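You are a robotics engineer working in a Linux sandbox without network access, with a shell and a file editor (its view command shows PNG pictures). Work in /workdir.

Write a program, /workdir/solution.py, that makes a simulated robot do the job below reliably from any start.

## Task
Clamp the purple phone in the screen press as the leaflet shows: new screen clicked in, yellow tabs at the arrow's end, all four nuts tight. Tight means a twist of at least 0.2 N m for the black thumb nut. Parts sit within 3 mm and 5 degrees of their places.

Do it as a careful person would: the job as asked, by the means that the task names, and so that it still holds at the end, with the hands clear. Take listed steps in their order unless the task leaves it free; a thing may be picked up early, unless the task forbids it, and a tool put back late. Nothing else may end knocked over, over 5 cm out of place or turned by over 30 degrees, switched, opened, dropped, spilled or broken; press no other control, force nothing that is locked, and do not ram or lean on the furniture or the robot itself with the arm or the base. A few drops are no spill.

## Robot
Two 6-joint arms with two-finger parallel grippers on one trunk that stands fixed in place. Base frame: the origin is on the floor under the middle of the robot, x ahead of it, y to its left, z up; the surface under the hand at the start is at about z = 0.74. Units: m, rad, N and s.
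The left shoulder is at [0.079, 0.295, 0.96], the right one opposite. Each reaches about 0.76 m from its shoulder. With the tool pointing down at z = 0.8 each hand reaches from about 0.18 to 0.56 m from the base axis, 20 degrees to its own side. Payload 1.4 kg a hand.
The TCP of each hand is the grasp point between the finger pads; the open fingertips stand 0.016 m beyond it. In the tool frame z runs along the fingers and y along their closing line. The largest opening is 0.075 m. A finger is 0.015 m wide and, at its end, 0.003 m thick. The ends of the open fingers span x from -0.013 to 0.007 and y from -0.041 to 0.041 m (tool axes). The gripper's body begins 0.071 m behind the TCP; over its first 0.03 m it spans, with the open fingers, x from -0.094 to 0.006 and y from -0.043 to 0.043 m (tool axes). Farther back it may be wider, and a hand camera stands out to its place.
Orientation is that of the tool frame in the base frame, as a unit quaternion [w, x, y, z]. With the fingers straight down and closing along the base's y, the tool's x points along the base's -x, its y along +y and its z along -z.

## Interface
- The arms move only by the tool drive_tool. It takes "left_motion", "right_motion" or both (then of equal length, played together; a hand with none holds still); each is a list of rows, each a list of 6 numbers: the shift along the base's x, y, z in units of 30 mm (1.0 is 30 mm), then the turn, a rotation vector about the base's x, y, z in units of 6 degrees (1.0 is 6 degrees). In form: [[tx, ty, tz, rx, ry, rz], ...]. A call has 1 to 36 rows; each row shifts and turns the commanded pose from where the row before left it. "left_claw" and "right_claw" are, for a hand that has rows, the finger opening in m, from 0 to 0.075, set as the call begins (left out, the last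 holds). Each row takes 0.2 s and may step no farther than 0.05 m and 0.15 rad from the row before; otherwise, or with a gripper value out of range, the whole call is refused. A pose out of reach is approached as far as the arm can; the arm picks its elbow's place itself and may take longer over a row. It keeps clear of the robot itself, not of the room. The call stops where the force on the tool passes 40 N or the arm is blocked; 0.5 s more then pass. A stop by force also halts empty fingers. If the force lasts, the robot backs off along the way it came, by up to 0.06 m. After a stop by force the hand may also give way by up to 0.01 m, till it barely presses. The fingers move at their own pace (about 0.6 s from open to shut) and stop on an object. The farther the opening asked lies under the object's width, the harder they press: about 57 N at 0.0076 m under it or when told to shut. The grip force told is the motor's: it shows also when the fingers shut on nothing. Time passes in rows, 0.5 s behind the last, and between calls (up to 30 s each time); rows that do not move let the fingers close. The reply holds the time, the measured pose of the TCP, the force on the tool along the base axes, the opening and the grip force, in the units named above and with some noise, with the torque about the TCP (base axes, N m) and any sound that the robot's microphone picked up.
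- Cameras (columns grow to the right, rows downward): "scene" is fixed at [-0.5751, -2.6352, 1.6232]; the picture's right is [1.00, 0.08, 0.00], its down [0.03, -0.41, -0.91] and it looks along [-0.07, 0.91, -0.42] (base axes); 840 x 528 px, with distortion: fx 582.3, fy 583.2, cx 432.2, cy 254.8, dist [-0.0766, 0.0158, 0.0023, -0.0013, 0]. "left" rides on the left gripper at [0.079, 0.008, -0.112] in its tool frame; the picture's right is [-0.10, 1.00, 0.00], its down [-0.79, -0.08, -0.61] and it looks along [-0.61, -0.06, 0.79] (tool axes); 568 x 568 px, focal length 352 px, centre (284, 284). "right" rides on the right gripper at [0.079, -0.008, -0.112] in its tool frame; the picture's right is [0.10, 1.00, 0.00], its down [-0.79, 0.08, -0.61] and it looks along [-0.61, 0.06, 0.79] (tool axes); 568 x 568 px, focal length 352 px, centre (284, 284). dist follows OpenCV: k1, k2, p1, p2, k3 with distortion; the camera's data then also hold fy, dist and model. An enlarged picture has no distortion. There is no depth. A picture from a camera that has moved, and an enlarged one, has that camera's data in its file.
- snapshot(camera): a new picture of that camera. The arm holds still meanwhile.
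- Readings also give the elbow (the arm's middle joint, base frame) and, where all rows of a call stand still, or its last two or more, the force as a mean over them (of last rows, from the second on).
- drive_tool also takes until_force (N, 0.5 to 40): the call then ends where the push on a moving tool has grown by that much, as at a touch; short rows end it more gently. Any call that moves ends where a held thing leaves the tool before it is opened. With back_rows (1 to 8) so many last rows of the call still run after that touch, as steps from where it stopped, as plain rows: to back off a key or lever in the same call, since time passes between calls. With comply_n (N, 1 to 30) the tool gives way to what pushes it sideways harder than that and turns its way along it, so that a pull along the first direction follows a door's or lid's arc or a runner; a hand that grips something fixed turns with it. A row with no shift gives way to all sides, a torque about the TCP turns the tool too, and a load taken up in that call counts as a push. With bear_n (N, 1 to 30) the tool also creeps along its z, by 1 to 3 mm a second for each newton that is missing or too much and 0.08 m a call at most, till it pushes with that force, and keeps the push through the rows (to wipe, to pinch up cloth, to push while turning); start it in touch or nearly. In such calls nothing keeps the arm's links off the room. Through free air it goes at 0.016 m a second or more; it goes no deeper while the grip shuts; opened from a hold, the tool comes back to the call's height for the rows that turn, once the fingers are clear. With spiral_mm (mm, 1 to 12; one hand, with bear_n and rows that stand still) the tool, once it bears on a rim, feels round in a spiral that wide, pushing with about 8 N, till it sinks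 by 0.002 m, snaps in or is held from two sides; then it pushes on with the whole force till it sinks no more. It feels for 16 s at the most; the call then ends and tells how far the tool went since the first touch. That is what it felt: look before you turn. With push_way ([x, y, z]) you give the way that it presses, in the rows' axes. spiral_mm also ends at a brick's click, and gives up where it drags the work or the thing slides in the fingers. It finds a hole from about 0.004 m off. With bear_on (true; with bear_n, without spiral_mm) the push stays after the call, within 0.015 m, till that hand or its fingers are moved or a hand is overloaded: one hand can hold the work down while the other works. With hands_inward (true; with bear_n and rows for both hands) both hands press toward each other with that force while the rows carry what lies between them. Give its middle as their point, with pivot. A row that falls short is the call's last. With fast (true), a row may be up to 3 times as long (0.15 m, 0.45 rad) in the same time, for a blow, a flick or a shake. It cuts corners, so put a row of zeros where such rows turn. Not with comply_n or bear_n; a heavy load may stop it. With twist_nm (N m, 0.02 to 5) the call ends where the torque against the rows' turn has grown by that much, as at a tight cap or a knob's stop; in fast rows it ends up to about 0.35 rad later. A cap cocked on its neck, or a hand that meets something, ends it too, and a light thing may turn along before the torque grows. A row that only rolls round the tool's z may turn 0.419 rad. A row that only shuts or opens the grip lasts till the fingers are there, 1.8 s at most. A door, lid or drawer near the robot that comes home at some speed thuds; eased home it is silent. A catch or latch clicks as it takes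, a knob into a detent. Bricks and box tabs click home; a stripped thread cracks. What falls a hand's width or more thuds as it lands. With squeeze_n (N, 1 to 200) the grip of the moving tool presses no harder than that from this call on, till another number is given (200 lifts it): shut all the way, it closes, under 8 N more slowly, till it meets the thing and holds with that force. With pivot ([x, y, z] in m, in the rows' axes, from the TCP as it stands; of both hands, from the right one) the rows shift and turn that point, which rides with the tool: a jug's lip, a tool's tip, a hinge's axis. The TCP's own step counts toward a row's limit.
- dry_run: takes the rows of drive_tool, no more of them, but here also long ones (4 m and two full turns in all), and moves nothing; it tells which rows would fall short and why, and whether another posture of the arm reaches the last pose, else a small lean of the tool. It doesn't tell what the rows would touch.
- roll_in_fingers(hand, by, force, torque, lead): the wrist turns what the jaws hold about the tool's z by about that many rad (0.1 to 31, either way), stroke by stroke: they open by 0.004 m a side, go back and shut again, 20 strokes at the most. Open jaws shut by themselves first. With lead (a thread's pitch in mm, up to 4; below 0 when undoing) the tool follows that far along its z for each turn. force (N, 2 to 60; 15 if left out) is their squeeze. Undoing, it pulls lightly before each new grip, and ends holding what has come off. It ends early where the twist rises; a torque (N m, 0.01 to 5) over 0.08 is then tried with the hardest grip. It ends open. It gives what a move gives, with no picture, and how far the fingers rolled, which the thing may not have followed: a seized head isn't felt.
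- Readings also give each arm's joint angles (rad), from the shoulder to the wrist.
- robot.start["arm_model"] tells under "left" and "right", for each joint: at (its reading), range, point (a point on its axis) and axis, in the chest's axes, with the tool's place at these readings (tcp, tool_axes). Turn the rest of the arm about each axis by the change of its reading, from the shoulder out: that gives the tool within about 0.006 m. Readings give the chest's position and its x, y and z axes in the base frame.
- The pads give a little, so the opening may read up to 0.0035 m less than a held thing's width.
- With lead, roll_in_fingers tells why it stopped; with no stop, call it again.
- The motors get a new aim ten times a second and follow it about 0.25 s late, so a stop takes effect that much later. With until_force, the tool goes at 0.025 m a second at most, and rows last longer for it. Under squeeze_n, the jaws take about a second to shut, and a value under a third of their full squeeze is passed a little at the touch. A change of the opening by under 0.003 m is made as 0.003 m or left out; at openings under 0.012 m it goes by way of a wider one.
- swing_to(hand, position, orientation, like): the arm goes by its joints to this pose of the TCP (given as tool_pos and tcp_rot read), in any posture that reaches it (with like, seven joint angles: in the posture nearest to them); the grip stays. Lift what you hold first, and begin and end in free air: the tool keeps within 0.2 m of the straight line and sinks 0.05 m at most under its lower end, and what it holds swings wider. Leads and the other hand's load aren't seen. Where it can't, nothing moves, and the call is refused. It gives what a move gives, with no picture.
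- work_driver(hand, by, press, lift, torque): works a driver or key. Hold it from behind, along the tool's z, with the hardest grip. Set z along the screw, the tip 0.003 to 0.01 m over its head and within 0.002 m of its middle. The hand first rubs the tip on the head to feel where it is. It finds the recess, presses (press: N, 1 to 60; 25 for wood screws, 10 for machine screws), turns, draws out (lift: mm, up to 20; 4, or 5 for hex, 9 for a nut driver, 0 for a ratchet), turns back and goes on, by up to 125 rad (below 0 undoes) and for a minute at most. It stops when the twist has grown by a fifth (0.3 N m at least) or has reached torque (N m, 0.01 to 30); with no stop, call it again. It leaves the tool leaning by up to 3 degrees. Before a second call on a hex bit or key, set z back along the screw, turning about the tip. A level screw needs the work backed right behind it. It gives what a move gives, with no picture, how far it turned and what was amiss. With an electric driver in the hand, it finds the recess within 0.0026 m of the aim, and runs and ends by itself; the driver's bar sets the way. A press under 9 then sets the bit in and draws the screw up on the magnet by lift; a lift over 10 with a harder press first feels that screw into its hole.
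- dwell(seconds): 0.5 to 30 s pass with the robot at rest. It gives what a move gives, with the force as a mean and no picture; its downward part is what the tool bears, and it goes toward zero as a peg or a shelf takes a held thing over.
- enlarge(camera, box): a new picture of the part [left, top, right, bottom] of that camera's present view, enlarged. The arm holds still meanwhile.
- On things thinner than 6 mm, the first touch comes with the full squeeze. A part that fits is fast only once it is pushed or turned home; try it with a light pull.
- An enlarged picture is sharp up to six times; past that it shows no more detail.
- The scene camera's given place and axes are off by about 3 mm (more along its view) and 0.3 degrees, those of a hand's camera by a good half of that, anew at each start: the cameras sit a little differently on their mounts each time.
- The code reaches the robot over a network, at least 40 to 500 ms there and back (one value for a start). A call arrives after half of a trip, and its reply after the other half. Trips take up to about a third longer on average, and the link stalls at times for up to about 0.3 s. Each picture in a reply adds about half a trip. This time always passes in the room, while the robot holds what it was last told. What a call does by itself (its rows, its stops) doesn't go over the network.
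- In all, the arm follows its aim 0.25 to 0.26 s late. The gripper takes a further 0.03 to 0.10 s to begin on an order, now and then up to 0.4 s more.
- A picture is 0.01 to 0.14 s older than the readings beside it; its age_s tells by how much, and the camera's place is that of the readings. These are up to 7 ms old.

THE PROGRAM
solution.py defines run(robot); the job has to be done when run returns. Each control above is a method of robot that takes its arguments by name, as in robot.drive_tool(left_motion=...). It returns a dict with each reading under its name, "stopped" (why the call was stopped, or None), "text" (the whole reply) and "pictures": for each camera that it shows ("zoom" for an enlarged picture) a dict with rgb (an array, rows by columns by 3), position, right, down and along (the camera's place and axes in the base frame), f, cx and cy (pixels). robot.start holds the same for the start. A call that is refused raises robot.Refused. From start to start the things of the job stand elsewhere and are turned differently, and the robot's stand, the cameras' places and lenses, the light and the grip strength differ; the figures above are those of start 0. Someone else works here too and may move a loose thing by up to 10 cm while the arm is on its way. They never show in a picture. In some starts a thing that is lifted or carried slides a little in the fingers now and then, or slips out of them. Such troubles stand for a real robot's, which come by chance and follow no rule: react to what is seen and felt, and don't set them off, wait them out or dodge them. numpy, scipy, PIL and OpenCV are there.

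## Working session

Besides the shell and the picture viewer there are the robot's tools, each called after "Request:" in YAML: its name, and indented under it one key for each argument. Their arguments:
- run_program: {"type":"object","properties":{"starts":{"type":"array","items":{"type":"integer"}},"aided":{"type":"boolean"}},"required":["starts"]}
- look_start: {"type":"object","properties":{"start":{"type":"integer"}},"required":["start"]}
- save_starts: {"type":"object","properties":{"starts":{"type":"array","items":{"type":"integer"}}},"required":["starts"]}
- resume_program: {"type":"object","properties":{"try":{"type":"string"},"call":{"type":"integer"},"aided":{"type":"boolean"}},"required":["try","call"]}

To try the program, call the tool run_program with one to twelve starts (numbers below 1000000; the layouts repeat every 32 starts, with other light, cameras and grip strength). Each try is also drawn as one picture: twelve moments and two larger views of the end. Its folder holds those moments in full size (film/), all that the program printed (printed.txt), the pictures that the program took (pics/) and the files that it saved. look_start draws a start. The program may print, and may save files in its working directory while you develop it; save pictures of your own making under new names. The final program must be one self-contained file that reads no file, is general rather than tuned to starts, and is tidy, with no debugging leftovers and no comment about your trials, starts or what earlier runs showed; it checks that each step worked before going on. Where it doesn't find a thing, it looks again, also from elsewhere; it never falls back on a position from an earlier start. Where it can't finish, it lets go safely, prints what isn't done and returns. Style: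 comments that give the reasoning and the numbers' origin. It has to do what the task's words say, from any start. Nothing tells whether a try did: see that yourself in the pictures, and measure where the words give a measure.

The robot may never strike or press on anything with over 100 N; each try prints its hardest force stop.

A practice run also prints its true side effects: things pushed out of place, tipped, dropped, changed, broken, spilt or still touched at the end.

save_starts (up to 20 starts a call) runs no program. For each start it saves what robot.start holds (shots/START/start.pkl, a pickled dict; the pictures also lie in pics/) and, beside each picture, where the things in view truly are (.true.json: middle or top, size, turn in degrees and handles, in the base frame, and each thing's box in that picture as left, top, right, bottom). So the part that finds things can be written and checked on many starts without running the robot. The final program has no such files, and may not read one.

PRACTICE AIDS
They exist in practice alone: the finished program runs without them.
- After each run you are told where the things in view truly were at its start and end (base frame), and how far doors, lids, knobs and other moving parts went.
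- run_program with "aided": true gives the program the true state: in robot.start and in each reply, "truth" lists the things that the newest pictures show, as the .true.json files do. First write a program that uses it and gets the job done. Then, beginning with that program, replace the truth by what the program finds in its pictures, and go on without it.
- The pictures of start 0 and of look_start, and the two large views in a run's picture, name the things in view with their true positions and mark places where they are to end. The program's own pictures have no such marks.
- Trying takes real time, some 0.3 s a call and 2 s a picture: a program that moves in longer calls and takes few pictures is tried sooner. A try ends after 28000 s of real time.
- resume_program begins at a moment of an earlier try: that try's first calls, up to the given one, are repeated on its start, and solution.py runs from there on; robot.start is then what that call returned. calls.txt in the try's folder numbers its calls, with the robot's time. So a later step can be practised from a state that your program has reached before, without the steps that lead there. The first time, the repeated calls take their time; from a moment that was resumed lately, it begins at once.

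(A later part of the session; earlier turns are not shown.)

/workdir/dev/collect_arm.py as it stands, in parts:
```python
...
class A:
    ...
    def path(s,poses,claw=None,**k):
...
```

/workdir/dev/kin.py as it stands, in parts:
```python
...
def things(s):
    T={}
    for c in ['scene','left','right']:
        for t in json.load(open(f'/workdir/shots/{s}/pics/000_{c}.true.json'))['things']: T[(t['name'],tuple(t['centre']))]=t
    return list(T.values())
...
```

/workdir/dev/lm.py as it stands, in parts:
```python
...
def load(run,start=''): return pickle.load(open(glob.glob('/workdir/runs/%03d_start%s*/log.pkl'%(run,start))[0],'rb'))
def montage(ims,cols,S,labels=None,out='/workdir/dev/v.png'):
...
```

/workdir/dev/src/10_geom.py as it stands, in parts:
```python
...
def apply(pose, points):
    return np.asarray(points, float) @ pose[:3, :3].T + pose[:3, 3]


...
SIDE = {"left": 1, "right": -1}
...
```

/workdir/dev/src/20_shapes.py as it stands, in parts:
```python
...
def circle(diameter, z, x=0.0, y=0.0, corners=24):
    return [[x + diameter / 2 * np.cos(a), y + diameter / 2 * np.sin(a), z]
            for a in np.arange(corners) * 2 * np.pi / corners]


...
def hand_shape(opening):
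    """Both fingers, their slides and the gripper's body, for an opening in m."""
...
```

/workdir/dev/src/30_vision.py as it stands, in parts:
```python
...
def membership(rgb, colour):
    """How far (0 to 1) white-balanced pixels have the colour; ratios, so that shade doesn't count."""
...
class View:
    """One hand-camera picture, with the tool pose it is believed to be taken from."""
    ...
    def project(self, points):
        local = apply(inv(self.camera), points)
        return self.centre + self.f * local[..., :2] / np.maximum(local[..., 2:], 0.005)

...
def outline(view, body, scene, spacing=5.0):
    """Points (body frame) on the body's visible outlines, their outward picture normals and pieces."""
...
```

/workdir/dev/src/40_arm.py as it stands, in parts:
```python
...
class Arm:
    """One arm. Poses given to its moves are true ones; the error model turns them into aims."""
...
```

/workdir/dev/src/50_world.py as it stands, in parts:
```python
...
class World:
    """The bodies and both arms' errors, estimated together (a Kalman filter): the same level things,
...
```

```bash
cd /workdir; cat dev/src/20_shapes.py dev/src/30_vision.py
```

```text
# ---------------------------------------------------------------- shapes

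class Piece:
    """A convex solid, or a flat mark on a top face. Its outline is looked for in the given colour."""

    def __init__(self, points_mm, colour=None, mark=False):
        self.points = np.array(points_mm, float) * MM
        self.colour, self.mark = colour, mark
        self.planes = None
        if not mark:
            planes = ConvexHull(self.points).equations
            self.planes = planes[np.unique(planes.round(5), axis=0, return_index=True)[1]]


def rounded(length, width, radius, z, x=0.0, y=0.0):
    """Outline of a rectangle with round corners at height z."""
    points = []
    for quarter, (sx, sy) in enumerate([(1, 1), (-1, 1), (-1, -1), (1, -1)]):
        for a in np.linspace(quarter, quarter + 1, 5 if radius else 1) * np.pi / 2:
            points.append([x + sx * (length / 2 - radius) + radius * np.cos(a),
                           y + sy * (width / 2 - radius) + radius * np.sin(a), z])
    return points


def slab(length, width, radius, bottom, top, x=0.0, y=0.0):
    return rounded(length, width, radius, bottom, x, y) + rounded(length, width, radius, top, x, y)


def circle(diameter, z, x=0.0, y=0.0, corners=24):
    return [[x + diameter / 2 * np.cos(a), y + diameter / 2 * np.sin(a), z]
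            for a in np.arange(corners) * 2 * np.pi / corners]


def rod(diameter, bottom, top, x=0.0, y=0.0, corners=24):
    return circle(diameter, bottom, x, y, corners) + circle(diameter, top, x, y, corners)


QUADRANTS = [(1, 1), (-1, -1), (1, -1), (-1, 1)]

# All sizes are in mm, measured by fitting these shapes to enlarged hand-camera pictures. Each origin
# is the middle of the underside. The arrow and the yellow tabs lie towards -x, a stop's wings towards +x.
TABLE = 0.74
PLATE_TOP, BED_TOP, STUD_TOP = 16.0, 21.0, 70.0
PIN_X, STUD_X, STUD_Y, STOP_HOLE_X = 76.0, 36.0, 46.0, -7.6
NUT_HEAD, NUT_TOP = 6.7, 17.0


def bevelled(length, width, radius, height, bevel):
    return (slab(length, width, radius, bevel, height - bevel)
            + slab(length - 2 * bevel, width - 2 * bevel, radius - bevel, 0, height))


SHAPES = {
    "base": [Piece(slab(109.8, 47.7, 4, PLATE_TOP, BED_TOP + 0.2), "red"),
             Piece([[-80.4, -49, PLATE_TOP], [-64, -55.1, PLATE_TOP], [-64, -42.9, PLATE_TOP]], "yellow", mark=True),
             Piece(slab(200, 120, 7.6, 0, 15.1)),
             Piece(rounded(199.2, 118.9, 7.6, 15.3), "grey", mark=True),
             Piece(rounded(200, 120, 7.6, 0), "dark", mark=True)]
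    + [Piece(rod(6, PLATE_TOP, STUD_TOP, i * STUD_X, j * STUD_Y, 8)) for i, j in QUADRANTS]
    + [Piece(rod(5, PLATE_TOP, 27.3, i * PIN_X, j * 20, 8)) for i, j in QUADRANTS],
    "stop": [Piece([[x, y, z] for y in (-34, 34) for x, z in [(-15.5, 0), (-15.5, 26), (3.3, 26), (5.9, 23.3), (5.9, 0)]],
                   "blue")]
    + [Piece([[x, s * y, z] for x in (5.9, 15.5) for y, z in [(29.6, 0), (29.6, 23), (32.5, 26), (34, 26), (34, 0)]],
             "blue") for s in (1, -1)]
    + [Piece(circle(7.3, 26, STOP_HOLE_X, y), "dark", mark=True) for y in (-20, 20)],
    "phone": [Piece(bevelled(124, 58, 8.2, 6.2, 1), "purple"),
              Piece(rounded(12.1, 25, 0, 6.2, -49.4), "yellow", mark=True),
              Piece(rounded(114, 50, 0, 6.2), "unpurple", mark=True)]
    + [Piece(slab(108, 0.8, 0, 5, 8, 0, y), "purple") for y in (-28.6, 28.6)]
    + [Piece(slab(0.8, 42, 0, 5, 8, x, 0), "purple") for x in (-61.6, 61.6)],
    "screen": [Piece(bevelled(120, 54.1, 6.2, 3, 0.8), "dark"),
               Piece(rounded(11.9, 25, 0, 3, -49.4), "yellow", mark=True)],
    "pad": [Piece(bevelled(122, 55.9, 5.9, 8, 0.5), "yellow")],
    "plate": [Piece(bevelled(123, 57, 6, 10, 0.5), "light")],
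    "bar": [Piece(slab(114, 19.9, 0, 0, 10), "red")]
    + [Piece(circle(8, 10, x), "dark", mark=True) for x in (-STUD_Y, STUD_Y)],
    "nut": [Piece(rod(26, NUT_HEAD, NUT_TOP, corners=36), "dark"), Piece(rod(15, 0, NUT_HEAD), "dark"),
            Piece(circle(6.6, NUT_TOP), "dark", mark=True)],
}

FINGERTIP = 16.0
# Cuts through a finger in the tool frame: z, x on the camera's side, x on the far side, thickness.
FINGER_CUTS = [(16, 5.0, -5.0, 1.6), (14, 6.0, -6.8, 2.8), (-12.6, 7.1, -26.1, 6.6), (-36, 8.2, -46, 15.1),
               (-54, 8.8, -68, 22)]


def hand_shape(opening):
    """Both fingers, their slides and the gripper's body, for an opening in m."""
    half, pieces = opening / 2 / MM, []
    for s in (1, -1):
        cuts = [[[x, s * (half + y), z] for x in (near, far) for y in (0, thick)] for z, near, far, thick in FINGER_CUTS]
        pieces += [Piece(cuts[0] + cuts[1] + cuts[2], "dark"), Piece(cuts[2] + cuts[3], "dark"),
                   Piece(cuts[3] + cuts[4], "dark"), Piece(slab(103, 24, 0, -72, -51, -40.5, s * (half + 11)))]
    return pieces + [Piece(slab(104, 100, 0, -170, -60, -44))]


# ---------------------------------------------------------------- fitting shapes to a picture

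def nominal_mount(hand):
    """The hand camera in the tool frame (x right, y down, z along its view), from the robot's data."""
    s = SIDE[hand]
    mount = shift(0.079, 0.0078 * s, -0.1123)
    mount[:3, :3] = Rotation.from_matrix([[-0.0973 * s, -0.7870, -0.6092],
                                          [0.9953, -0.0769 * s, -0.0595 * s],
                                          [0.0, -0.6120, 0.7908]]).as_matrix()
    return mount


def soft(x):
    return 0.5 + 0.5 * np.tanh(x)


def membership(rgb, colour):
    """How far (0 to 1) white-balanced pixels have the colour; ratios, so that shade doesn't count."""
    r, g, b = rgb[..., 0], rgb[..., 1], rgb[..., 2]
    level = np.maximum(np.maximum(r, g), b) + 12
    if colour == "blue":
        return soft(((b - np.maximum(r, 0.5 * (r + g))) / level - 0.25) / 0.15) * soft((b - g) / level / 0.1 + 0.5)
    if colour == "red":
        return soft(((r - np.maximum(g, b)) / level - 0.25) / 0.15)
    if colour == "yellow":
        return soft(((np.minimum(r, g) - b) / level - 0.27) / 0.12)
    if colour == "unpurple":
        return -membership(rgb, "purple")
    if colour == "purple":
        return soft(((np.minimum(r, b) - g) / level - 0.06) / 0.06)
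    green = soft(((g - 0.5 * (r + b)) / level - 0.09) / 0.06) * soft((g - r) / level / 0.05 - 1)
    if colour == "green":
        return green
    if colour == "grey":
        return 1 - green
    return np.log(rgb.mean(-1) + 8) / 1.5 * (-1 if colour == "dark" else 1)


class Body:
    """A shape at a pose."""

    def __init__(self, kind, pose, pieces=None):
        self.kind, self.pose = kind, pose
        self.pieces = pieces or SHAPES[kind]
        self.support = 0.0   # share of the visible outline that the last fit found
        self.samples = 0

    @property
    def merit(self):
        """Above zero where the last fit found the body: half of its outline, and enough of that."""
        return self.support - 0.5 if self.samples >= 12 else -1.0


class View:
    """One hand-camera picture, with the tool pose it is believed to be taken from."""

    def __init__(self, picture, tool, mount, fingers, gain=(1.0, 1.0, 1.0)):
        self.rgb = picture["rgb"].astype(np.float32) * np.float32(gain)
        self.f = picture["f"]
        self.centre = np.array([picture["cx"], picture["cy"]]) - 0.5
        self.size = np.array(self.rgb.shape[1::-1])
        self.tool, self.mount, self.fingers = tool, mount, fingers

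    @property
    def camera(self):
        return self.tool @ self.mount

    def project(self, points):
        local = apply(inv(self.camera), points)
        return self.centre + self.f * local[..., :2] / np.maximum(local[..., 2:], 0.005)

    def rays(self, pixels):
        local = np.concatenate([(pixels - self.centre) / self.f, np.ones_like(pixels[..., :1])], -1)
        return local @ self.camera[:3, :3].T

    def on_level(self, pixels, z):
        rays, eye = self.rays(np.asarray(pixels, float)), self.camera[:3, 3]
        return eye + rays * ((z - eye[2]) / np.minimum(rays[..., 2:], -1e-3))

    def sees(self, pixels, border=0):
        return np.all((pixels >= border) & (pixels < self.size - 1 - border), axis=-1)

    def silhouette(self, pieces, pose):
        mask = np.zeros(self.rgb.shape[:2], np.uint8)
        for piece in pieces:
            if not piece.mark:
                hull = cv2.convexHull(np.clip(self.project(apply(pose, piece.points)), -9e3, 9e3).astype(np.float32))
                cv2.fillConvexPoly(mask, (hull * 8).astype(np.int32), 1, shift=3)
        return mask


def ray_entry(planes, eye, rays, margin=0.0):
    """Where (in units of the rays) they enter a convex solid, or infinity where they miss it."""
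    along = rays @ planes[:, :3].T
    along = np.where(np.abs(along) < 1e-12, 1e-12, along)
    t = -(planes[:, :3] @ eye + planes[:, 3] - margin) / along
    enter, leave = np.where(along < 0, t, -9e9).max(1), np.where(along > 0, t, 9e9).min(1)
    return np.where((enter < leave) & (leave > 0), enter, np.inf)


def outline(view, body, scene, spacing=5.0):
    """Points (body frame) on the body's visible outlines, their outward picture normals and pieces."""
    eye = view.camera[:3, 3]
    points, normals, owners = [], [], []
    for index, piece in enumerate(body.pieces):
        world = apply(body.pose, piece.points)
        if piece.colour is None or apply(inv(view.camera), world)[:, 2].min() < 0.02:
            continue
        sight = eye - world[0]
        if piece.mark and sight @ body.pose[:3, 2] < 0.2 * norm(sight):
            continue
        pixels = view.project(world)
        order = cv2.convexHull(pixels.astype(np.float32), returnPoints=False)[:, 0]
        order = np.r_[order, order[0]]
        sides = np.diff(pixels[order], axis=0)
        lengths = np.maximum(np.hypot(*sides.T), 1e-6)
        ends = np.r_[0, np.cumsum(lengths)]
        at = np.arange(0.5, ends[-1] / spacing) * spacing
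        side = np.clip(np.searchsorted(ends, at) - 1, 0, len(sides) - 1)
        part = ((at - ends[side]) / lengths[side])[:, None]
        points.append(piece.points[order[side]] * (1 - part) + piece.points[order[side + 1]] * part)
        normals.append(sides[side][:, ::-1] * [1, -1] / lengths[side, None])
        owners.append(np.full(len(at), index))
    if not points:
        return np.zeros((0, 3)), np.zeros((0, 2)), np.zeros(0, int)
    points, normals, owners = np.vstack(points), np.vstack(normals), np.concatenate(owners)
    world = apply(body.pose, points)
    pixels = view.project(world)
    keep = view.sees(pixels, 4)
    points, normals, owners, world, pixels = (a[keep] for a in (points, normals, owners, world, pixels))
    colours = np.array([piece.colour or "" for piece in body.pieces])[owners]
    solid = np.array([not piece.mark for piece in body.pieces])[owners]
    beside = view.rays(pixels + 2 * normals)
    keep = np.ones(len(points), bool)
    others = [other for other in scene if other is not body]
    if body.kind != "fingers":
        others.append(Body("fingers", view.tool, view.fingers))
    for other in [body] + others:
        back = inv(other.pose)
        local_eye, sight, past = apply(back, eye), (world - eye) @ back[:3, :3].T, beside @ back[:3, :3].T
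        # Things that are known less exactly than the body's own pieces hide a little more.
        margin = 0.0 if other is body else 0.8 * MM
        for index, piece in enumerate(other.pieces):
            if piece.mark or not may_overlap(view, other, piece, pixels):
                continue
            foreign = ~((other is body) & (owners == index))
            keep &= ~(foreign & (ray_entry(piece.planes, local_eye, sight, margin) < 0.995))
            alike = foreign & solid & (colours == piece.colour)
            if alike.any():
                keep &= ~(alike & np.isfinite(ray_entry(piece.planes, local_eye, past, margin)))
    return points[keep], normals[keep], owners[keep]


def may_overlap(view, body, piece, pixels):
    if not len(pixels):
        return False
    corners = view.project(apply(body.pose, piece.points))
    return np.all(corners.min(0) < pixels.max(0) + 20) and np.all(corners.max(0) > pixels.min(0) - 20)


def find_edges(view, pixels, normals, colours, reach):
    """For each outline point, the offset (px) to the edge where its colour ends, and the edge's strength."""
    steps = np.arange(-reach - 4, reach + 4.1, 0.5)
    profile = 0
    for aside in (-1.2, 0, 1.2):
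        grid = (pixels + aside * normals[:, ::-1] * [1, -1])[:, None] + steps[:, None] * normals[:, None]
        profile = profile + cv2.remap(view.rgb, grid.astype(np.float32), None, cv2.INTER_LINEAR,
                                      borderMode=cv2.BORDER_REPLICATE) / 3
    inside = np.zeros(profile.shape[:2])
    for colour in set(colours):
        inside[colours == colour] = membership(profile[colours == colour], colour)
    drop = -gaussian_filter1d(inside, 1.6, axis=1, order=1, mode="nearest") * 5
    score = drop * (1 - 0.5 * (steps / reach) ** 2) * (np.abs(steps) <= reach)
    best = np.clip(score.argmax(1), 8, len(steps) - 9)
    rows = np.arange(len(best))[:, None]
    # Ratios shift an edge towards its darker side; the plain colour step close by has no such bias.
    near = best[:, None] + np.arange(-3, 4)
    change = profile[rows[:, 0], best + 4] - profile[rows[:, 0], best - 4]
    slope = np.einsum("nkc,nc->nk", gaussian_filter1d(profile, 1.4, axis=1, order=1)[rows, near], change)
    peak = np.clip(slope.argmax(1), 1, 5)
    left, mid, right = (slope[rows[:, 0], peak + k] for k in (-1, 0, 1))
    fine = np.clip(0.5 * (left - right) / np.minimum(left - 2 * mid + right, -1e-6), -1, 1)
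    return steps[best] + 0.5 * (peak - 3 + fine), drop[rows[:, 0], best]


def measure(view, body, scene, reach):
    points, normals, owners = outline(view, body, scene)
    if len(points) < 6:
        return None
    pixels = view.project(apply(body.pose, points))
    offsets, strength = find_edges(view, pixels, normals, np.array([body.pieces[i].colour for i in owners]), reach)
    return points, normals, pixels + offsets[:, None] * normals, np.clip((strength - 0.03) / 0.08, 0, 1), owners


def residuals(view, body, found):
    """Distances (px) of the outline from the found edges, and how they change with each point's place."""
    points, normals, targets = found[:3]
    world = apply(body.pose, points)
    local = apply(inv(view.camera), world)
    gradient = np.c_[normals, -(normals * local[:, :2]).sum(1) / local[:, 2]] * view.f / local[:, 2:]
    return ((view.project(world) - targets) * normals).sum(1), gradient @ view.camera[:3, :3].T, world


def spread(*sigmas):
    return np.diag(np.concatenate(sigmas) ** 2)


def fit(view, bodies, covariance, scene=(), reaches=(10, 5, 2.5)):
    """Move the bodies and the tool till the outlines lie on the picture's edges.

    covariance is the prior for their steps (the tool's last); the posterior is returned."""
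    scene = list(bodies) + [other for other in scene if other not in bodies]
    prior, size = np.linalg.inv(covariance), len(covariance)
    first = [body.pose for body in bodies] + [view.tool]
    for reach in reaches:
        found = [measure(view, body, scene, reach) for body in bodies]
        for scale in (0.6 * reach, 0.4 * reach, 0.3 * reach, 0.25 * reach):
            now = [body.pose for body in bodies] + [view.tool]
            matrix = prior.copy()
            vector = -prior @ np.concatenate([between(a, b) for a, b in zip(first, now)])
            for k, (body, edges) in enumerate(zip(bodies, found)):
                if edges is None:
                    continue
                error, gradient, world = residuals(view, body, edges)
                jacobian = np.zeros((len(error), size))
                jacobian[:, 6 * k:6 * k + 6] = np.c_[gradient, np.cross(world - body.pose[:3, 3], gradient)]
                jacobian[:, -6:] = -np.c_[gradient, np.cross(world - view.tool[:3, 3], gradient)]
                # Neighbouring points share their errors, so each counts as if it were good to 1 px only.
                weight = edges[3] / (1 + (error / scale) ** 2) ** 2 / max(1.0, scale)
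                matrix += jacobian.T @ (weight[:, None] * jacobian)
                vector -= jacobian.T @ (weight * error)
            step = np.linalg.solve(matrix, vector).reshape(-1, 6)
            for body, change in zip(bodies, step):
                body.pose = moved(body.pose, change)
            view.tool = moved(view.tool, step[-1])
    for body, edges in zip(bodies, found):
        body.samples, body.support = 0, 0.0
        if edges is not None:
            close = np.abs(residuals(view, body, edges)[0]) < max(1.0, view.f / 700)
            body.samples, body.support = len(close), float(np.mean(close * edges[3]))
    return np.linalg.inv(matrix)
```

```bash
cd /workdir; cat dev/src/40_arm.py dev/src/50_world.py dev/d_survey.py dev/lm.py
```

```text
# ---------------------------------------------------------------- the arms

class Trouble(Exception):
    """A step did not work."""


# What parts the true tool pose from the read one, as one sigma each: joint offsets, bending per N m
# at three joints, the stand's place; then what changes with every move: joint play and a remainder.
ERROR_SIGMA = np.r_[np.array([1, 1.5, 1.5, 3, 3, 3]) * DEG, np.full(3, 0.1 * DEG), np.full(3, 2 * MM),
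                    np.full(6, 0.12 * DEG), np.full(3, 0.3 * MM)]
PASSING = slice(12, 21)
OPEN = 0.075
# Joint friction holds the arm up to 0.25 degrees (wrist: 0.4) off its aim; a fading shake frees it.
SHAKE = np.array([0.3, 0.3, -0.3, 0.85, 0.85, 1.0]) * DEG


class Arm:
    """One arm. Poses given to its moves are true ones; the error model turns them into aims."""

    def __init__(self, robot, hand, world):
        self.robot, self.hand, self.world = robot, hand, world
        self.reply = robot.start
        self.aim = self.reading
        self.errors = np.zeros(len(ERROR_SIGMA))
        self.mount = nominal_mount(hand)
        self.gain = np.ones(3)
        self.held = None      # the body in the fingers
        self.in_hand = None   # its pose in the tool frame
        world.enter(self, ERROR_SIGMA)

    @property
    def reading(self):
        w, x, y, z = self.reply[self.hand + "_tcp_rot"]
        pose = shift(*self.reply[self.hand + "_tool_pos"])
        pose[:3, :3] = Rotation.from_quat([x, y, z, w]).as_matrix()
        return pose

    @property
    def width(self):
        return self.reply[self.hand + "_grip_width"]

    @property
    def tool(self):
        return self.truly(self.reading)

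    def bending(self, q, errors):
        bend = errors[:6] + errors[12:18]
        bend[1:4] += errors[6:9] * gravity_torques(self.hand, q)
        return bend

    def truly(self, reading, errors=None):
        errors = self.errors if errors is None else errors
        q = inverse(self.hand, reading)
        return (shift(*(errors[9:12] + errors[18:])) @ forward(self.hand, q + self.bending(q, errors))
                @ inv(forward(self.hand, q)) @ reading)

    def joints_for(self, pose):
        q = inverse(self.hand, shift(*-(self.errors[9:12] + self.errors[18:])) @ pose)
        return q - self.bending(q, self.errors)

    def room_at(self, pose):
        return room(self.joints_for(pose))

    def sensitivity(self):
        """How the true tool pose changes with each error."""
        reading = self.reading
        tool = self.truly(reading)
        return np.array([between(tool, self.truly(reading, self.errors + 1e-5 * unit)) / 1e-5
                         for unit in np.eye(len(self.errors))]).T

    def drive(self, aims, opening=None, **options):
        """Send the aim through these read poses; false if the robot stopped or fell short."""
        rows, last = [], self.aim
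        for aim in aims:
            step = between(last, aim)
            count = int(max(norm(step[:3]) / 0.045, norm(step[3:]) / 0.14)) + 1
            rows += [[float(v) for v in np.r_[step[:3] / 0.03, step[3:] / (6 * DEG)] / count]] * count
            last = aim
        if opening is not None:
            options[self.hand + "_claw"] = float(np.clip(opening, 0, OPEN))
        start, complete = self.aim, True
        for first in range(0, len(rows), 36):
            self.reply = self.robot.drive_tool(**{self.hand + "_motion": rows[first:first + 36]}, **options)
            if self.reply["stopped"] or "short by" in self.reply["text"]:
                complete = False
                break
        # After a stop the robot has put its aim to where the tool is.
        self.aim = last if complete else self.reading
        self.world.forget(self, 0.0 if max(norm(between(start, aim)) for aim in aims) > 0.05 else 0.7)
        if self.held:
            self.held.pose = self.tool @ self.in_hand
        return complete

    def line(self, pose, pace=0.02):
        """Aims along the straight line to a true pose, one for each pace (m) or 0.1 rad."""
        start = self.truly(self.aim)
        step = between(start, pose)
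        count = int(max(norm(step[:3]) / pace, norm(step[3:]) / 0.1)) + 1
        return [forward(self.hand, self.joints_for(moved(start, step * k / count))) for k in range(1, count + 1)]

    def shaken(self, aims, strength=1.0):
        """The aims with a fading shake on them, which ends at the last one."""
        aims = aims + aims[-1:] * max(4, 8 - len(aims))
        fade = np.minimum(1, np.arange(len(aims), 0, -1) / 8) * (-1) ** np.arange(len(aims))
        return [forward(self.hand, inverse(self.hand, aim) + SHAKE * strength * k)
                for aim, k in zip(aims, fade)] + aims[-1:]

    def glide(self, pose, pace=0.02, opening=None):
        return self.drive(self.line(pose, pace), opening)

    def settle(self, pose, within=0.7 * MM, tries=3):
        """Bring the tool to a pose in free air, taking out friction and the sag under a load."""
        for _ in range(tries):
            self.drive(self.shaken(self.line(pose, 0.01)))
            error = between(self.aim, self.reading)
            if norm(error[:3]) + 0.03 * norm(error[3:]) < within:
                break
            self.aim = moved(self.aim, 0.8 * error)

    def swing(self, pose, floor, opening=None):
        """Go by the joints, which keeps them in range; on the way the TCP stays above the floor."""
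        start, end = inverse(self.hand, self.aim), self.joints_for(pose)
        count = int(np.max(np.abs(end - start) / [0.08, 0.08, 0.1, 0.12, 0.12, 0.12])) + 2
        aims = []
        for k in range(1, count + 1):
            aim = forward(self.hand, start + (end - start) * k / count)
            aims.append(raised(aim, max(0.0, floor - self.truly(aim)[2, 3])))
        return self.drive(aims, opening)

    def grip(self, opening, force=None, rows=2):
        self.drive([self.aim] * rows, opening, **({} if force is None else {"squeeze_n": force}))

    def look(self, at=None, radius=None):
        """A picture; enlarged to the ball round a point, if one is given."""
        fingers = hand_shape(self.width)
        if at is None:
            picture = self.robot.snapshot(camera=self.hand)["pictures"][self.hand]
        else:
            wide = self.robot.start["pictures"][self.hand]
            size = wide["rgb"].shape[0]
            local = apply(inv(self.tool @ self.mount), at)
            half = int(np.clip(wide["f"] * radius / local[2], size / 10, size / 2))
            u, v = np.clip([wide["cx"], wide["cy"]] + wide["f"] * local[:2] / local[2], half, size - half).astype(int)
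            box = [int(u - half), int(v - half), int(u + half), int(v + half)]
            picture = self.robot.enlarge(camera=self.hand, box=box)["pictures"]["zoom"]
        return View(picture, self.tool, self.mount, fingers, self.gain)


# ---------------------------------------------------------------- the map

FIXED = np.full(6, 1e-6)


class World:
    """The bodies and both arms' errors, estimated together (a Kalman filter): the same level things,
    seen from many postures, tell how far each arm truly is from its readings."""

    def __init__(self):
        self.bodies = []
        self.slots = {}
        self.covariance = np.zeros((0, 0))

    def enter(self, thing, sigma):
        """Take a thing in, or forget what was known of it beyond sigma."""
        if thing not in self.slots:
            self.slots[thing] = np.arange(len(sigma)) + len(self.covariance)
            self.covariance = np.pad(self.covariance, (0, len(sigma)))
        slot = self.slots[thing]
        self.covariance[slot, :] = self.covariance[:, slot] = 0
        self.covariance[slot, slot] = np.square(sigma)
        if isinstance(thing, Body) and thing not in self.bodies:
            self.bodies.append(thing)

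    def blur(self, thing, sigma):
        slot = self.slots[thing]
        self.covariance[slot, slot] += np.square(sigma)

    def forget(self, arm, kept):
        """A move has shaken the joints' play anew."""
        slot = self.slots[arm][PASSING]
        arm.errors[PASSING] *= kept
        self.covariance[slot, :] *= kept
        self.covariance[:, slot] *= kept
        self.covariance[slot, slot] += (1 - kept ** 2) * ERROR_SIGMA[PASSING] ** 2

    def of_kind(self, kind):
        return [body for body in self.bodies if body.kind == kind]

    def selection(self, arm, bodies):
        """The matrix that takes the filter's state to steps of the bodies and of the tool."""
        matrix = np.zeros((6 * len(bodies) + 6, len(self.covariance)))
        for k, body in enumerate(bodies):
            matrix[6 * k + np.arange(6), self.slots[body]] = 1
        matrix[-6:, self.slots[arm]] = arm.sensitivity()
        return matrix

    def tool_covariance(self, arm):
        matrix = self.selection(arm, [])
        return matrix @ self.covariance @ matrix.T

    def observe(self, arm, view, bodies, reaches=(10, 5, 2.5)):
        """Fit the bodies to a picture just taken and learn from those that are really there."""
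        while bodies:
            view.tool = arm.tool
            before = [body.pose for body in bodies] + [view.tool]
            matrix = self.selection(arm, bodies)
            prior = matrix @ self.covariance @ matrix.T + 1e-11 * np.eye(len(matrix))
            posterior = fit(view, bodies, prior, self.bodies, reaches)
            step = np.concatenate([between(a, b) for a, b in zip(before, [body.pose for body in bodies] + [view.tool])])
            for body, pose in zip(bodies, before):
                body.pose = pose
            worst = min(bodies, key=lambda body: body.merit)
            if worst.merit < 0:
                bodies = [body for body in bodies if body is not worst]
                continue
            gain = np.linalg.solve(prior, matrix @ self.covariance).T
            self.covariance = self.covariance - gain @ (prior - posterior) @ gain.T
            self.covariance = (self.covariance + self.covariance.T) / 2
            change = gain @ step
            for thing, slot in self.slots.items():
                if isinstance(thing, Arm):
                    thing.errors += change[slot]
                else:
                    thing.pose = moved(thing.pose, change[slot])
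            break
        view.tool = arm.tool
        if arm.held:
            arm.held.pose = view.tool @ arm.in_hand
        return bodies
import pickle
def run(robot):
    w=World();A={h:Arm(robot,h,w) for h in SIDE};log=[]
    park={h:shift(0.27,0.43*s,0.98)@pointing(0.4*s,0.1) for h,s in SIDE.items()}
    def snap(a,tag,at=None,r=None):
        v=a.look(at,r);log.append(dict(tag=tag,hand=a.hand,reply={k:x for k,x in a.reply.items() if k not in('pictures','arm_model')},rgb=v.rgb.astype(np.uint8),f=v.f,c=v.centre+.5))
    A['right'].swing(park['right'],0.94)
    for h,spots in (('left',[(0.27,0.44,0,0),(0.42,0.42,0,10),(0.42,0.17,0,10),(0.27,0.15,0,0)]),('right',[(0.27,-0.24,0,0),(0.42,-0.24,0,10),(0.40,-0.02,15,12),(0.27,-0.02,15,0)])):
        a=A[h]
        for x,y,yaw,p in spots:
            T=shift(x,y,0.98)@pointing(yaw*DEG,p*DEG)
            if not a.swing(T,0.94): print(h,x,y,a.room_at(T),a.reply['text'][-400:])
            snap(a,'survey')
        snap(a,'fingers',apply(a.tool,[0,0,0.005]),0.055)
        a.grip(0.03,rows=4);snap(a,'fingers',apply(a.tool,[0,0,0.005]),0.035);a.grip(OPEN)
        a.swing(park[h],0.94)
    pickle.dump(log,open('log.pkl','wb'))
import sys,cv2,numpy as np,glob,pickle
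def load(run,start=''): return pickle.load(open(glob.glob('/workdir/runs/%03d_start%s*/log.pkl'%(run,start))[0],'rb'))
def montage(ims,cols,S,labels=None,out='/workdir/dev/v.png'):
    T=[]
    for i,im in enumerate(ims):
        h,w=im.shape[:2];k=S/max(h,w)
        im=cv2.resize(np.ascontiguousarray(im),(int(round(w*k)),int(round(h*k))),interpolation=cv2.INTER_AREA if k<1 else cv2.INTER_CUBIC)
        t=np.zeros((S,S,3),np.uint8);t[:im.shape[0],:im.shape[1]]=im[:S,:S]
        if labels: cv2.putText(t,str(labels[i]),(3,14),0,0.45,(255,255,0))
        T.append(t)
    while len(T)%cols:T.append(T[0]*0)
    cv2.imwrite(out,np.vstack([np.hstack(T[i:i+cols]) for i in range(0,len(T),cols)])[:,:,::-1])
if __name__=='__main__':
    L=load(int(sys.argv[1]));ids=[]
    for a in sys.argv[4:]:
        ids+=[int(a)] if a.isdigit() else [i for i,e in enumerate(L) if e['tag']==a]
    montage([L[i]['pic']['rgb'][::-1,::-1] for i in ids],int(sys.argv[2]),int(sys.argv[3]),[f"{i} {L[i]['tag']}" for i in ids])
```

```bash
cd /workdir/dev; cat kin.py | head -60; cat env.py; nproc; free -g; python3 -c "
import lm
ims=[];lab=[]
for s in (0,3):
    L=lm.load(13,s if s!=3 else '3/')[:0] if 0 else None
import pickle
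for s in (0,3):
    L=pickle.load(open(f'/workdir/runs/013_start{s}/log.pkl','rb'))
    for i,e in enumerate(L):
        if e['tag']=='survey': ims.append(e['rgb']);lab.append(f'{s} {i} {e[\"hand\"]}')
lm.montage(ims,4,440,lab)
"
```

```text
import numpy as np, json, pickle
from scipy.spatial.transform import Rotation as Rot
DOWN=np.diag([-1.,1,-1])
def rx(a): c,s=np.cos(a),np.sin(a); return np.array([[1,0,0],[0,c,-s],[0,s,c]])
def ry(a): c,s=np.cos(a),np.sin(a); return np.array([[c,0,s],[0,1,0],[-s,0,c]])
def rz(a): c,s=np.cos(a),np.sin(a); return np.array([[c,-s,0],[s,c,0],[0,0,1]])
LO=np.array([-2.583,-1.536,0.24,-1.536,0.035,-2.059]);HI=np.array([3.019,2.059,3.054,1.536,3.107,2.059])
def ik(h,p,R):
    sg=1 if h=='left' else -1
    W=p-0.044*R[:,0]-0.1663*R[:,2]-np.array([0.06,0.3*sg,0.96])
    az=np.arctan2(W[1],W[0]); M=rz(-az)@R
    th=np.arctan2(M[0,2],M[2,2])%(2*np.pi); a=-np.arcsin(M[1,2]); b=np.arctan2(M[1,0],M[1,1])
    r=np.hypot(W[0],W[1])-0.02-0.074*np.sin(th); z=W[2]-0.074*np.cos(th)
    d=np.hypot(r,z); l1=0.264;l2=np.hypot(0.06,0.245)
    c=(d*d-l1*l1-l2*l2)/(2*l1*l2); e=np.arccos(np.clip(c,-1,1))
    q1=np.arctan2(r,z)-np.arctan2(l2*np.sin(e),l1+l2*np.cos(e)); q3=e+np.arctan2(0.06,0.245)
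    q=np.array([-sg*az,q1,q3,th-q1-q3,np.pi/2-sg*a,-sg*b])
    return q,l1+l2-d
def margin(h,p,R):
    q,sl=ik(h,p,R)
    return min(np.min(np.minimum(q-LO,HI-q)[[0,1,3,4,5]]),sl*5)
def things(s):
    T={}
    for c in ['scene','left','right']:
        for t in json.load(open(f'/workdir/shots/{s}/pics/000_{c}.true.json'))['things']: T[(t['name'],tuple(t['centre']))]=t
    return list(T.values())
if __name__=='__main__':
    st=pickle.load(open('shots/0/start.pkl','rb'))
    for h in('left','right'):
        q=st[h+'_tcp_rot'];print(ik(h,np.array(st[h+'_tool_pos']),Rot.from_quat(q[1:]+q[:1]).as_matrix()),st[h+'_joint angles'])
    D=np.radians
    def best(h,p,yaws):
        # least sideways tilt (about tool x), with pitch up to 30
        for side in range(0,40,2):
            for pit in (0,10,-10,20,-20,30,-30):
                for sg in(1,-1):
                    for y in yaws:
                        if margin(h,p,rz(D(y))@ry(D(-pit))@rx(D(sg*side))@DOWN)>0.04: return f'{side}/{pit}'
        return 'X'
    for s in range(32):
        T=things(s);o=f'{s:2d} '
        for t in T:
            if t['name']=='screen press base':
                c=np.array(t['centre']);Rb=rz(D(t['yaw']))
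                o+='place '+' '.join(best(h,np.r_[c[:2],0.775],[t['yaw'],t['yaw']+180]) for h in('left','right'))
                o+=' bar '+' '.join(best(h,np.r_[c[:2],0.80],[t['yaw']+90,t['yaw']-90]) for h in('left','right'))
                o+=' studs '
                for i,j in((1,1),(1,-1),(-1,1),(-1,-1)):
                    p=c+Rb@[0.035*i,0.047*j,0];p[2]=0.815
                    o+='%d '%max(sum(margin(h,p,rz(D(y))@DOWN)>0.02 for y in range(0,360,10))*10 for h in('left','right'))
        for n in('purple phone','new black screen','yellow cushion pad','pressure plate','red clamp bar'):
            for t in T:
                if t['name']==n:
                    o+=f' {n.split()[-1]} '+','.join(best(h,np.r_[t['centre'][:2],0.765],[t['yaw'],t['yaw']+180]) for h in(('left',) if n[1]!='r' and n[0]!='r' else('left','right')))
        print(o)
import sys,glob;sys.path.insert(0,'/workdir/dev')
for f in ('10_geom','20_shapes','30_vision'): exec(open(f'/workdir/dev/src/{f}.py').read())
exec(open('/workdir/dev/models0.py').read())
from lm import *
np.set_printoptions(precision=2,suppress=True,linewidth=180)
def cam(p):
    T=np.eye(4);T[:3,:3]=Rotation.from_matrix(np.array([p['right'],p['down'],p['along']]).T).as_matrix();T[:3,3]=p['position'];return T
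def mkview(e,tool=None):
    M=nominal_mount(e['hand']);return View(e['pic'],cam(e['pic'])@inv(M) if tool is None else tool,M,fingers(e['width']))
def draw(v,bodies,scene=(),k=1,reach=None):
    im=np.clip(v.rgb,0,255).astype(np.uint8);im=cv2.resize(im,None,fx=k,fy=k,interpolation=cv2.INTER_CUBIC)
    for b in bodies:
        P,N,O=outline(v,b,list(bodies)+list(scene))
        if not len(P): continue
        uv=v.project(apply(b.pose,P))
        for u in uv: cv2.circle(im,tuple(((u+.5)*k*8-4).astype(int)),8,(255,0,255),-1,cv2.LINE_AA,3)
    return im
2
               total        used        free      shared  buff/cache   available
Mem:               3           0           3           0           0           3
Swap:              0           0           0
```

View /workdir/dev/v.png

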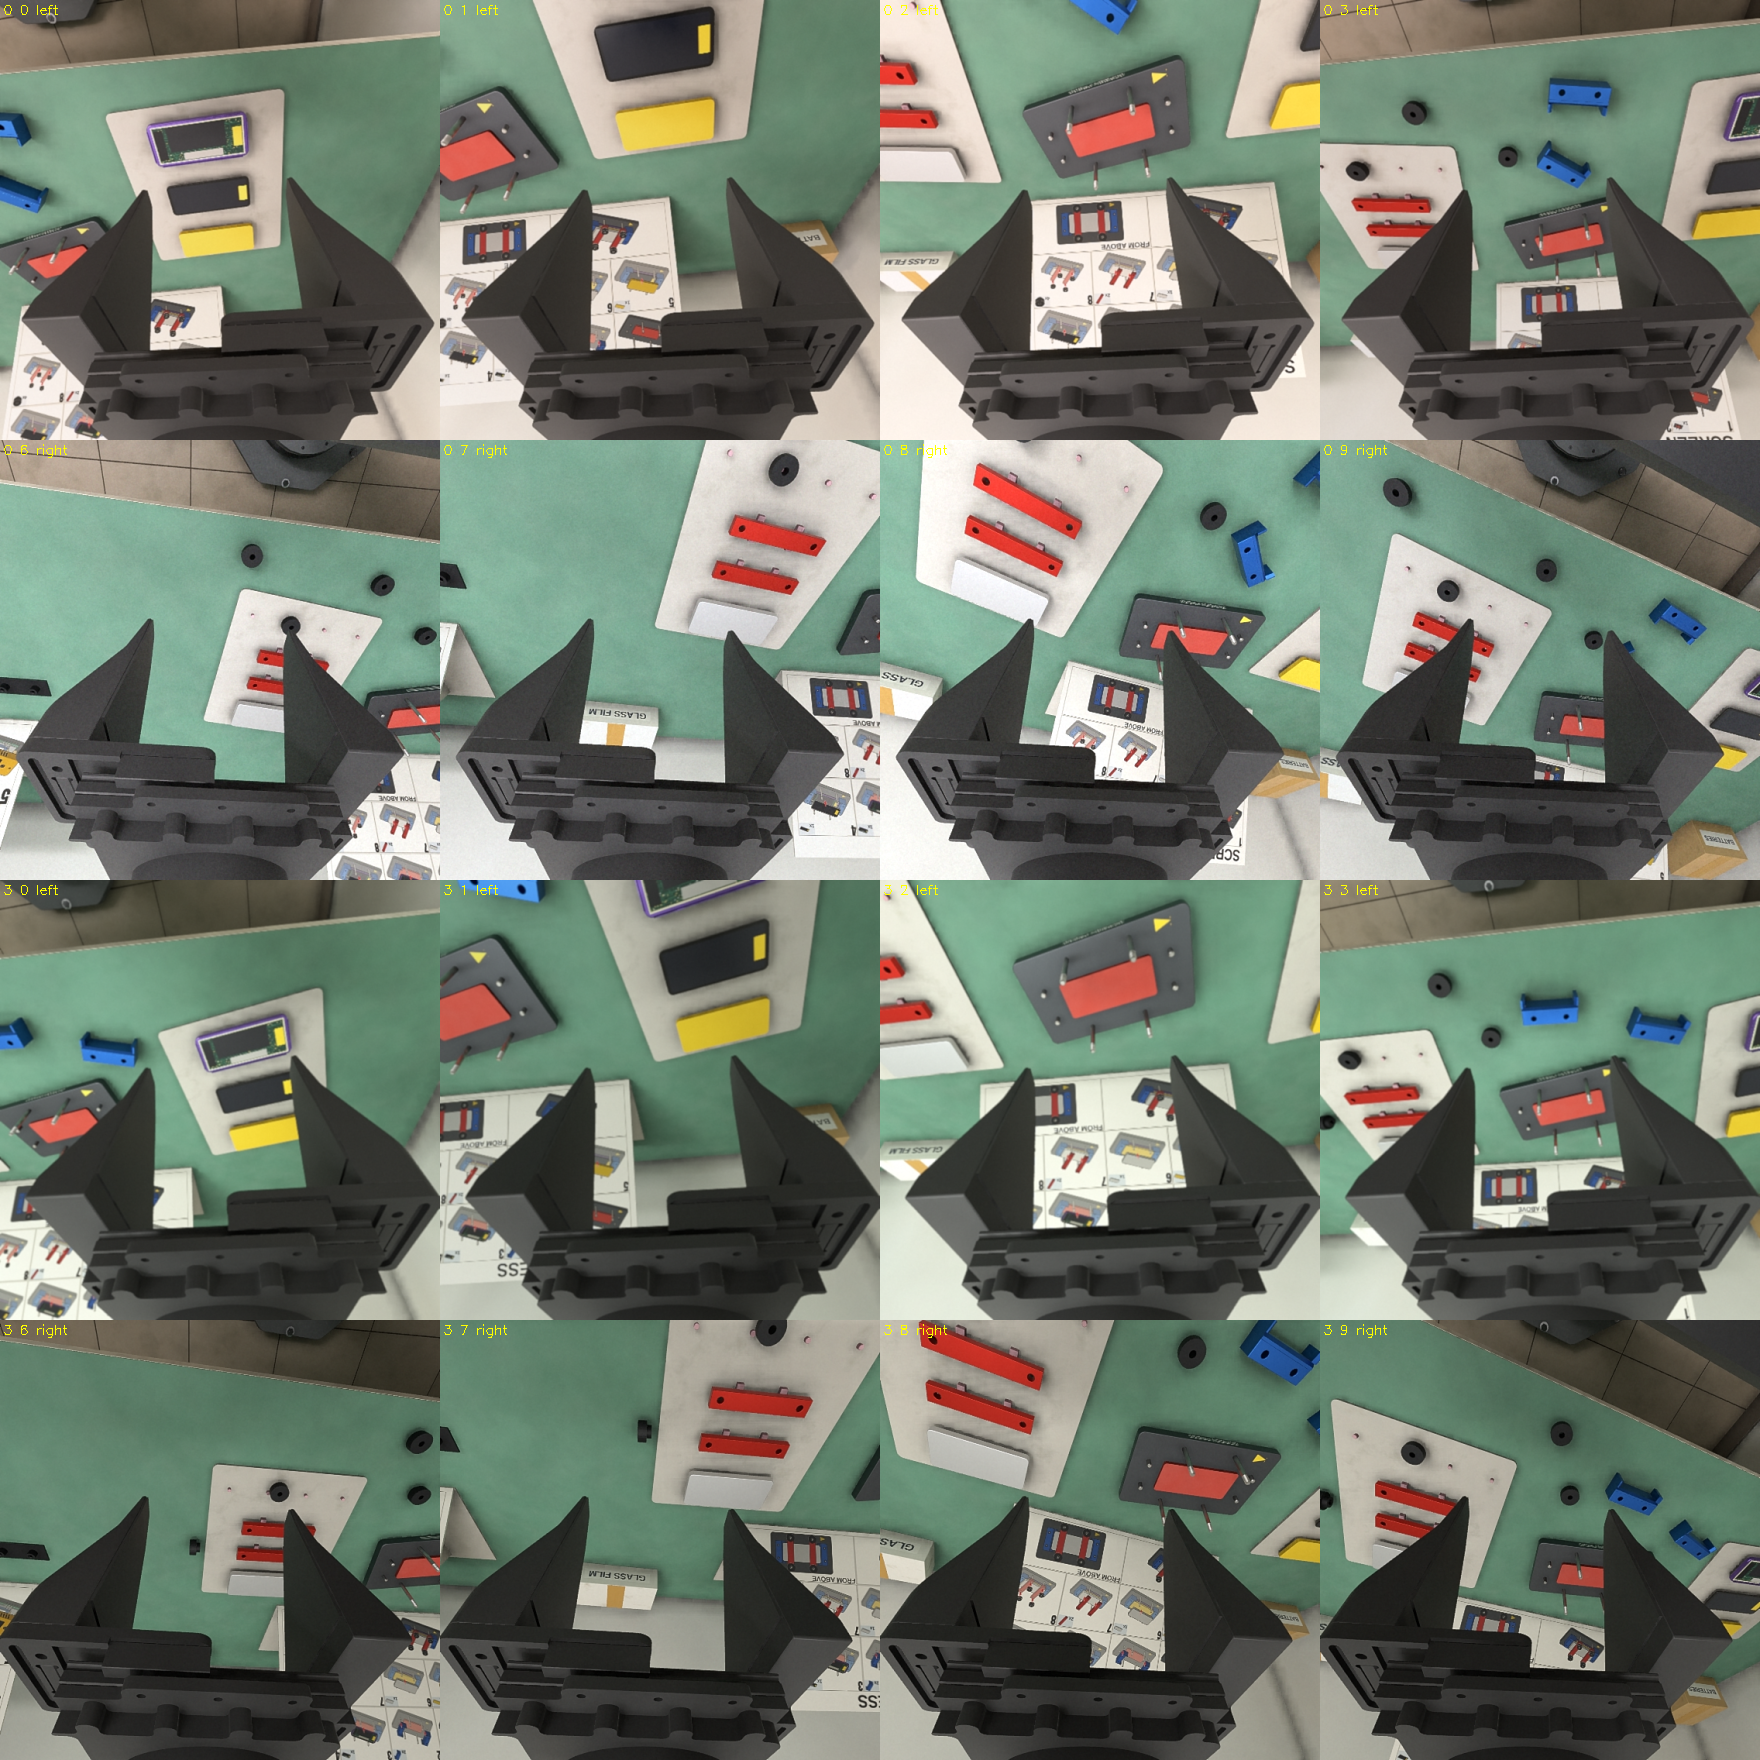

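```bash
cd /workdir/dev; cat > env.py <<'EOF'
import sys,glob,pickle,json,time;sys.path.insert(0,'/workdir/dev')
for f in sorted(glob.glob('/workdir/dev/src/*.py')): exec(compile(open(f).read(),f,'exec'))
from lm import montage
from kin import things
np.set_printoptions(precision=2,suppress=True,linewidth=180)
NAMES={'screen press base':'base','purple phone':'phone','new black screen':'screen','yellow cushion pad':'pad','pressure plate':'plate','red clamp bar':'bar','blue end stop':'stop','black thumb nut':'nut'}
def load(run,s): return pickle.load(open('/workdir/runs/%03d_start%d/log.pkl'%(run,s),'rb'))
class Fake:
    def __init__(s,n): s.start=pickle.load(open(f'/workdir/shots/{n}/start.pkl','rb'))
def mkview(a,e):
    a.reply=e['reply']
    return View(dict(rgb=e['rgb'],f=e['f'],cx=e['c'][0],cy=e['c'][1]),a.tool,a.mount,hand_shape(a.width),a.gain)
def draw(v,bodies,scene=(),k=1):
    im=np.clip(v.rgb,0,255).astype(np.uint8);im=cv2.resize(im,None,fx=k,fy=k,interpolation=cv2.INTER_CUBIC)
    for b in bodies:
        P,N,O=outline(v,b,list(bodies)+list(scene))
        if not len(P): continue
        uv=v.project(apply(b.pose,P))
        for u in uv: cv2.circle(im,tuple(((u+.5)*k*8-4).astype(int)),8,(255,0,255),-1,cv2.LINE_AA,3)
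    return im
EOF
python3 -c "
from env import *
print(set(t['name'] for t in things(0)))
print([t for t in things(0) if 'nut' in t['name']][0])
for s in (0,1,2,3,5,6,8,13,14,16,29,30):
    L=load(13,s);o=''
    for h in SIDE:
        G=[];Wh=[]
        for e in L:
            if e['tag']=='survey' and e['hand']==h:
                im=e['rgb'][:250].astype(float);g=membership(im,'green')>.7
                G.append(np.median(im[g],0))
                w=(im.min(-1)>1.1*G[-1][1]);
                if w.sum()>3000: Wh.append(np.median(im[w],0))
        G=np.array(G);Wh=np.array(Wh)
        o+=f' {h} mat {G.mean(0).round()} gstd {G[:,1].std():.0f} white {Wh.mean(0).round()} ratio {G.mean(0)/Wh.mean(0)}'
    print(s,o)
"
```

```text
{'purple phone', 'leaflet', 'screen press base', 'pressure plate', 'blue end stop', 'black thumb nut', 'phone rest', 'new black screen', 'red clamp bar', 'clamp rest', 'yellow cushion pad'}
{'name': 'black thumb nut', 'centre': [0.363, 0.092, 0.748], 'size': [0.026, 0.026, 0.017], 'yaw': 56.0, 'tilt': 0, 'foot_top_z': [0.74, 0.757], 'box': [464, 201, 496, 230]}
0  left mat [109. 141. 118.] gstd 9 white [212. 197. 184.] ratio [0.52 0.72 0.64] right mat [124. 166. 145.] gstd 11 white [225. 220. 213.] ratio [0.55 0.75 0.68]
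1  left mat [112. 161. 144.] gstd 15 white [211. 217. 215.] ratio [0.53 0.74 0.67] right mat [135. 184. 158.] gstd 1 white [237. 235. 224.] ratio [0.57 0.78 0.71]
2  left mat [112. 152. 127.] gstd 10 white [213. 207. 193.] ratio [0.52 0.74 0.66] right mat [114. 150. 124.] gstd 4 white [217. 202. 187.] ratio [0.53 0.74 0.66]
3  left mat [102. 144. 118.] gstd 13 white [200. 200. 186.] ratio [0.51 0.72 0.64] right mat [ 91. 126. 103.] gstd 4 white [180. 175. 162.] ratio [0.5  0.72 0.63]
5  left mat [ 92. 134. 111.] gstd 12 white [191. 196. 184.] ratio [0.48 0.68 0.6 ] right mat [106. 148. 124.] gstd 14 white [204. 202. 189.] ratio [0.52 0.73 0.66]
6  left mat [ 92. 131. 116.] gstd 8 white [184. 186. 183.] ratio [0.5  0.71 0.63] right mat [108. 161. 147.] gstd 10 white [206. 218. 219.] ratio [0.52 0.74 0.67]
8  left mat [116. 153. 122.] gstd 15 white [222. 215. 194.] ratio [0.52 0.71 0.63] right mat [146. 183. 149.] gstd 9 white [247. 236. 216.] ratio [0.59 0.77 0.69]
13  left mat [106. 144. 127.] gstd 17 white [189. 186. 180.] ratio [0.56 0.78 0.7 ] right mat [128. 163. 133.] gstd 6 white [234. 217. 197.] ratio [0.55 0.75 0.68]
14  left mat [108. 147. 121.] gstd 6 white [212. 206. 190.] ratio [0.51 0.71 0.64] right mat [113. 157. 133.] gstd 8 white [208. 208. 195.] ratio [0.54 0.76 0.68]
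16  left mat [125. 172. 148.] gstd 14 white [240. 236. 228.] ratio [0.52 0.73 0.65] right mat [111. 158. 140.] gstd 6 white [214. 218. 214.] ratio [0.52 0.73 0.65]
29  left mat [126. 168. 144.] gstd 13 white [219. 213. 201.] ratio [0.58 0.79 0.72] right mat [130. 174. 149.] gstd 17 white [220. 216. 204.] ratio [0.59 0.81 0.73]
30  left mat [120. 168. 146.] gstd 17 white [210. 210. 202.] ratio [0.57 0.8  0.72] right mat [114. 162. 144.] gstd 11 white [227. 232. 229.] ratio [0.51 0.7  0.63]
```

```bash
cd /workdir/dev; python3 -c "
from env import *
ims=[];lab=[]
for s in (0,1,2,3,5,6,8,13,14,16,29,30):
    L=load(13,s);w=World();a=Arm(Fake(s),'right',w)
    t=[t for t in things(s) if t['name']=='pressure plate'][0]
    for i in (7,8):
        v=mkview(a,L[i]);u=v.project(np.array(t['centre'])).astype(int)
        im=cv2.getRectSubPix(L[i]['rgb'],(240,240),(float(u[0]),float(u[1])));ims.append(im);lab.append(f'{s} {i}')
montage(ims,6,280,lab)
"
```

```text
(no output)
```

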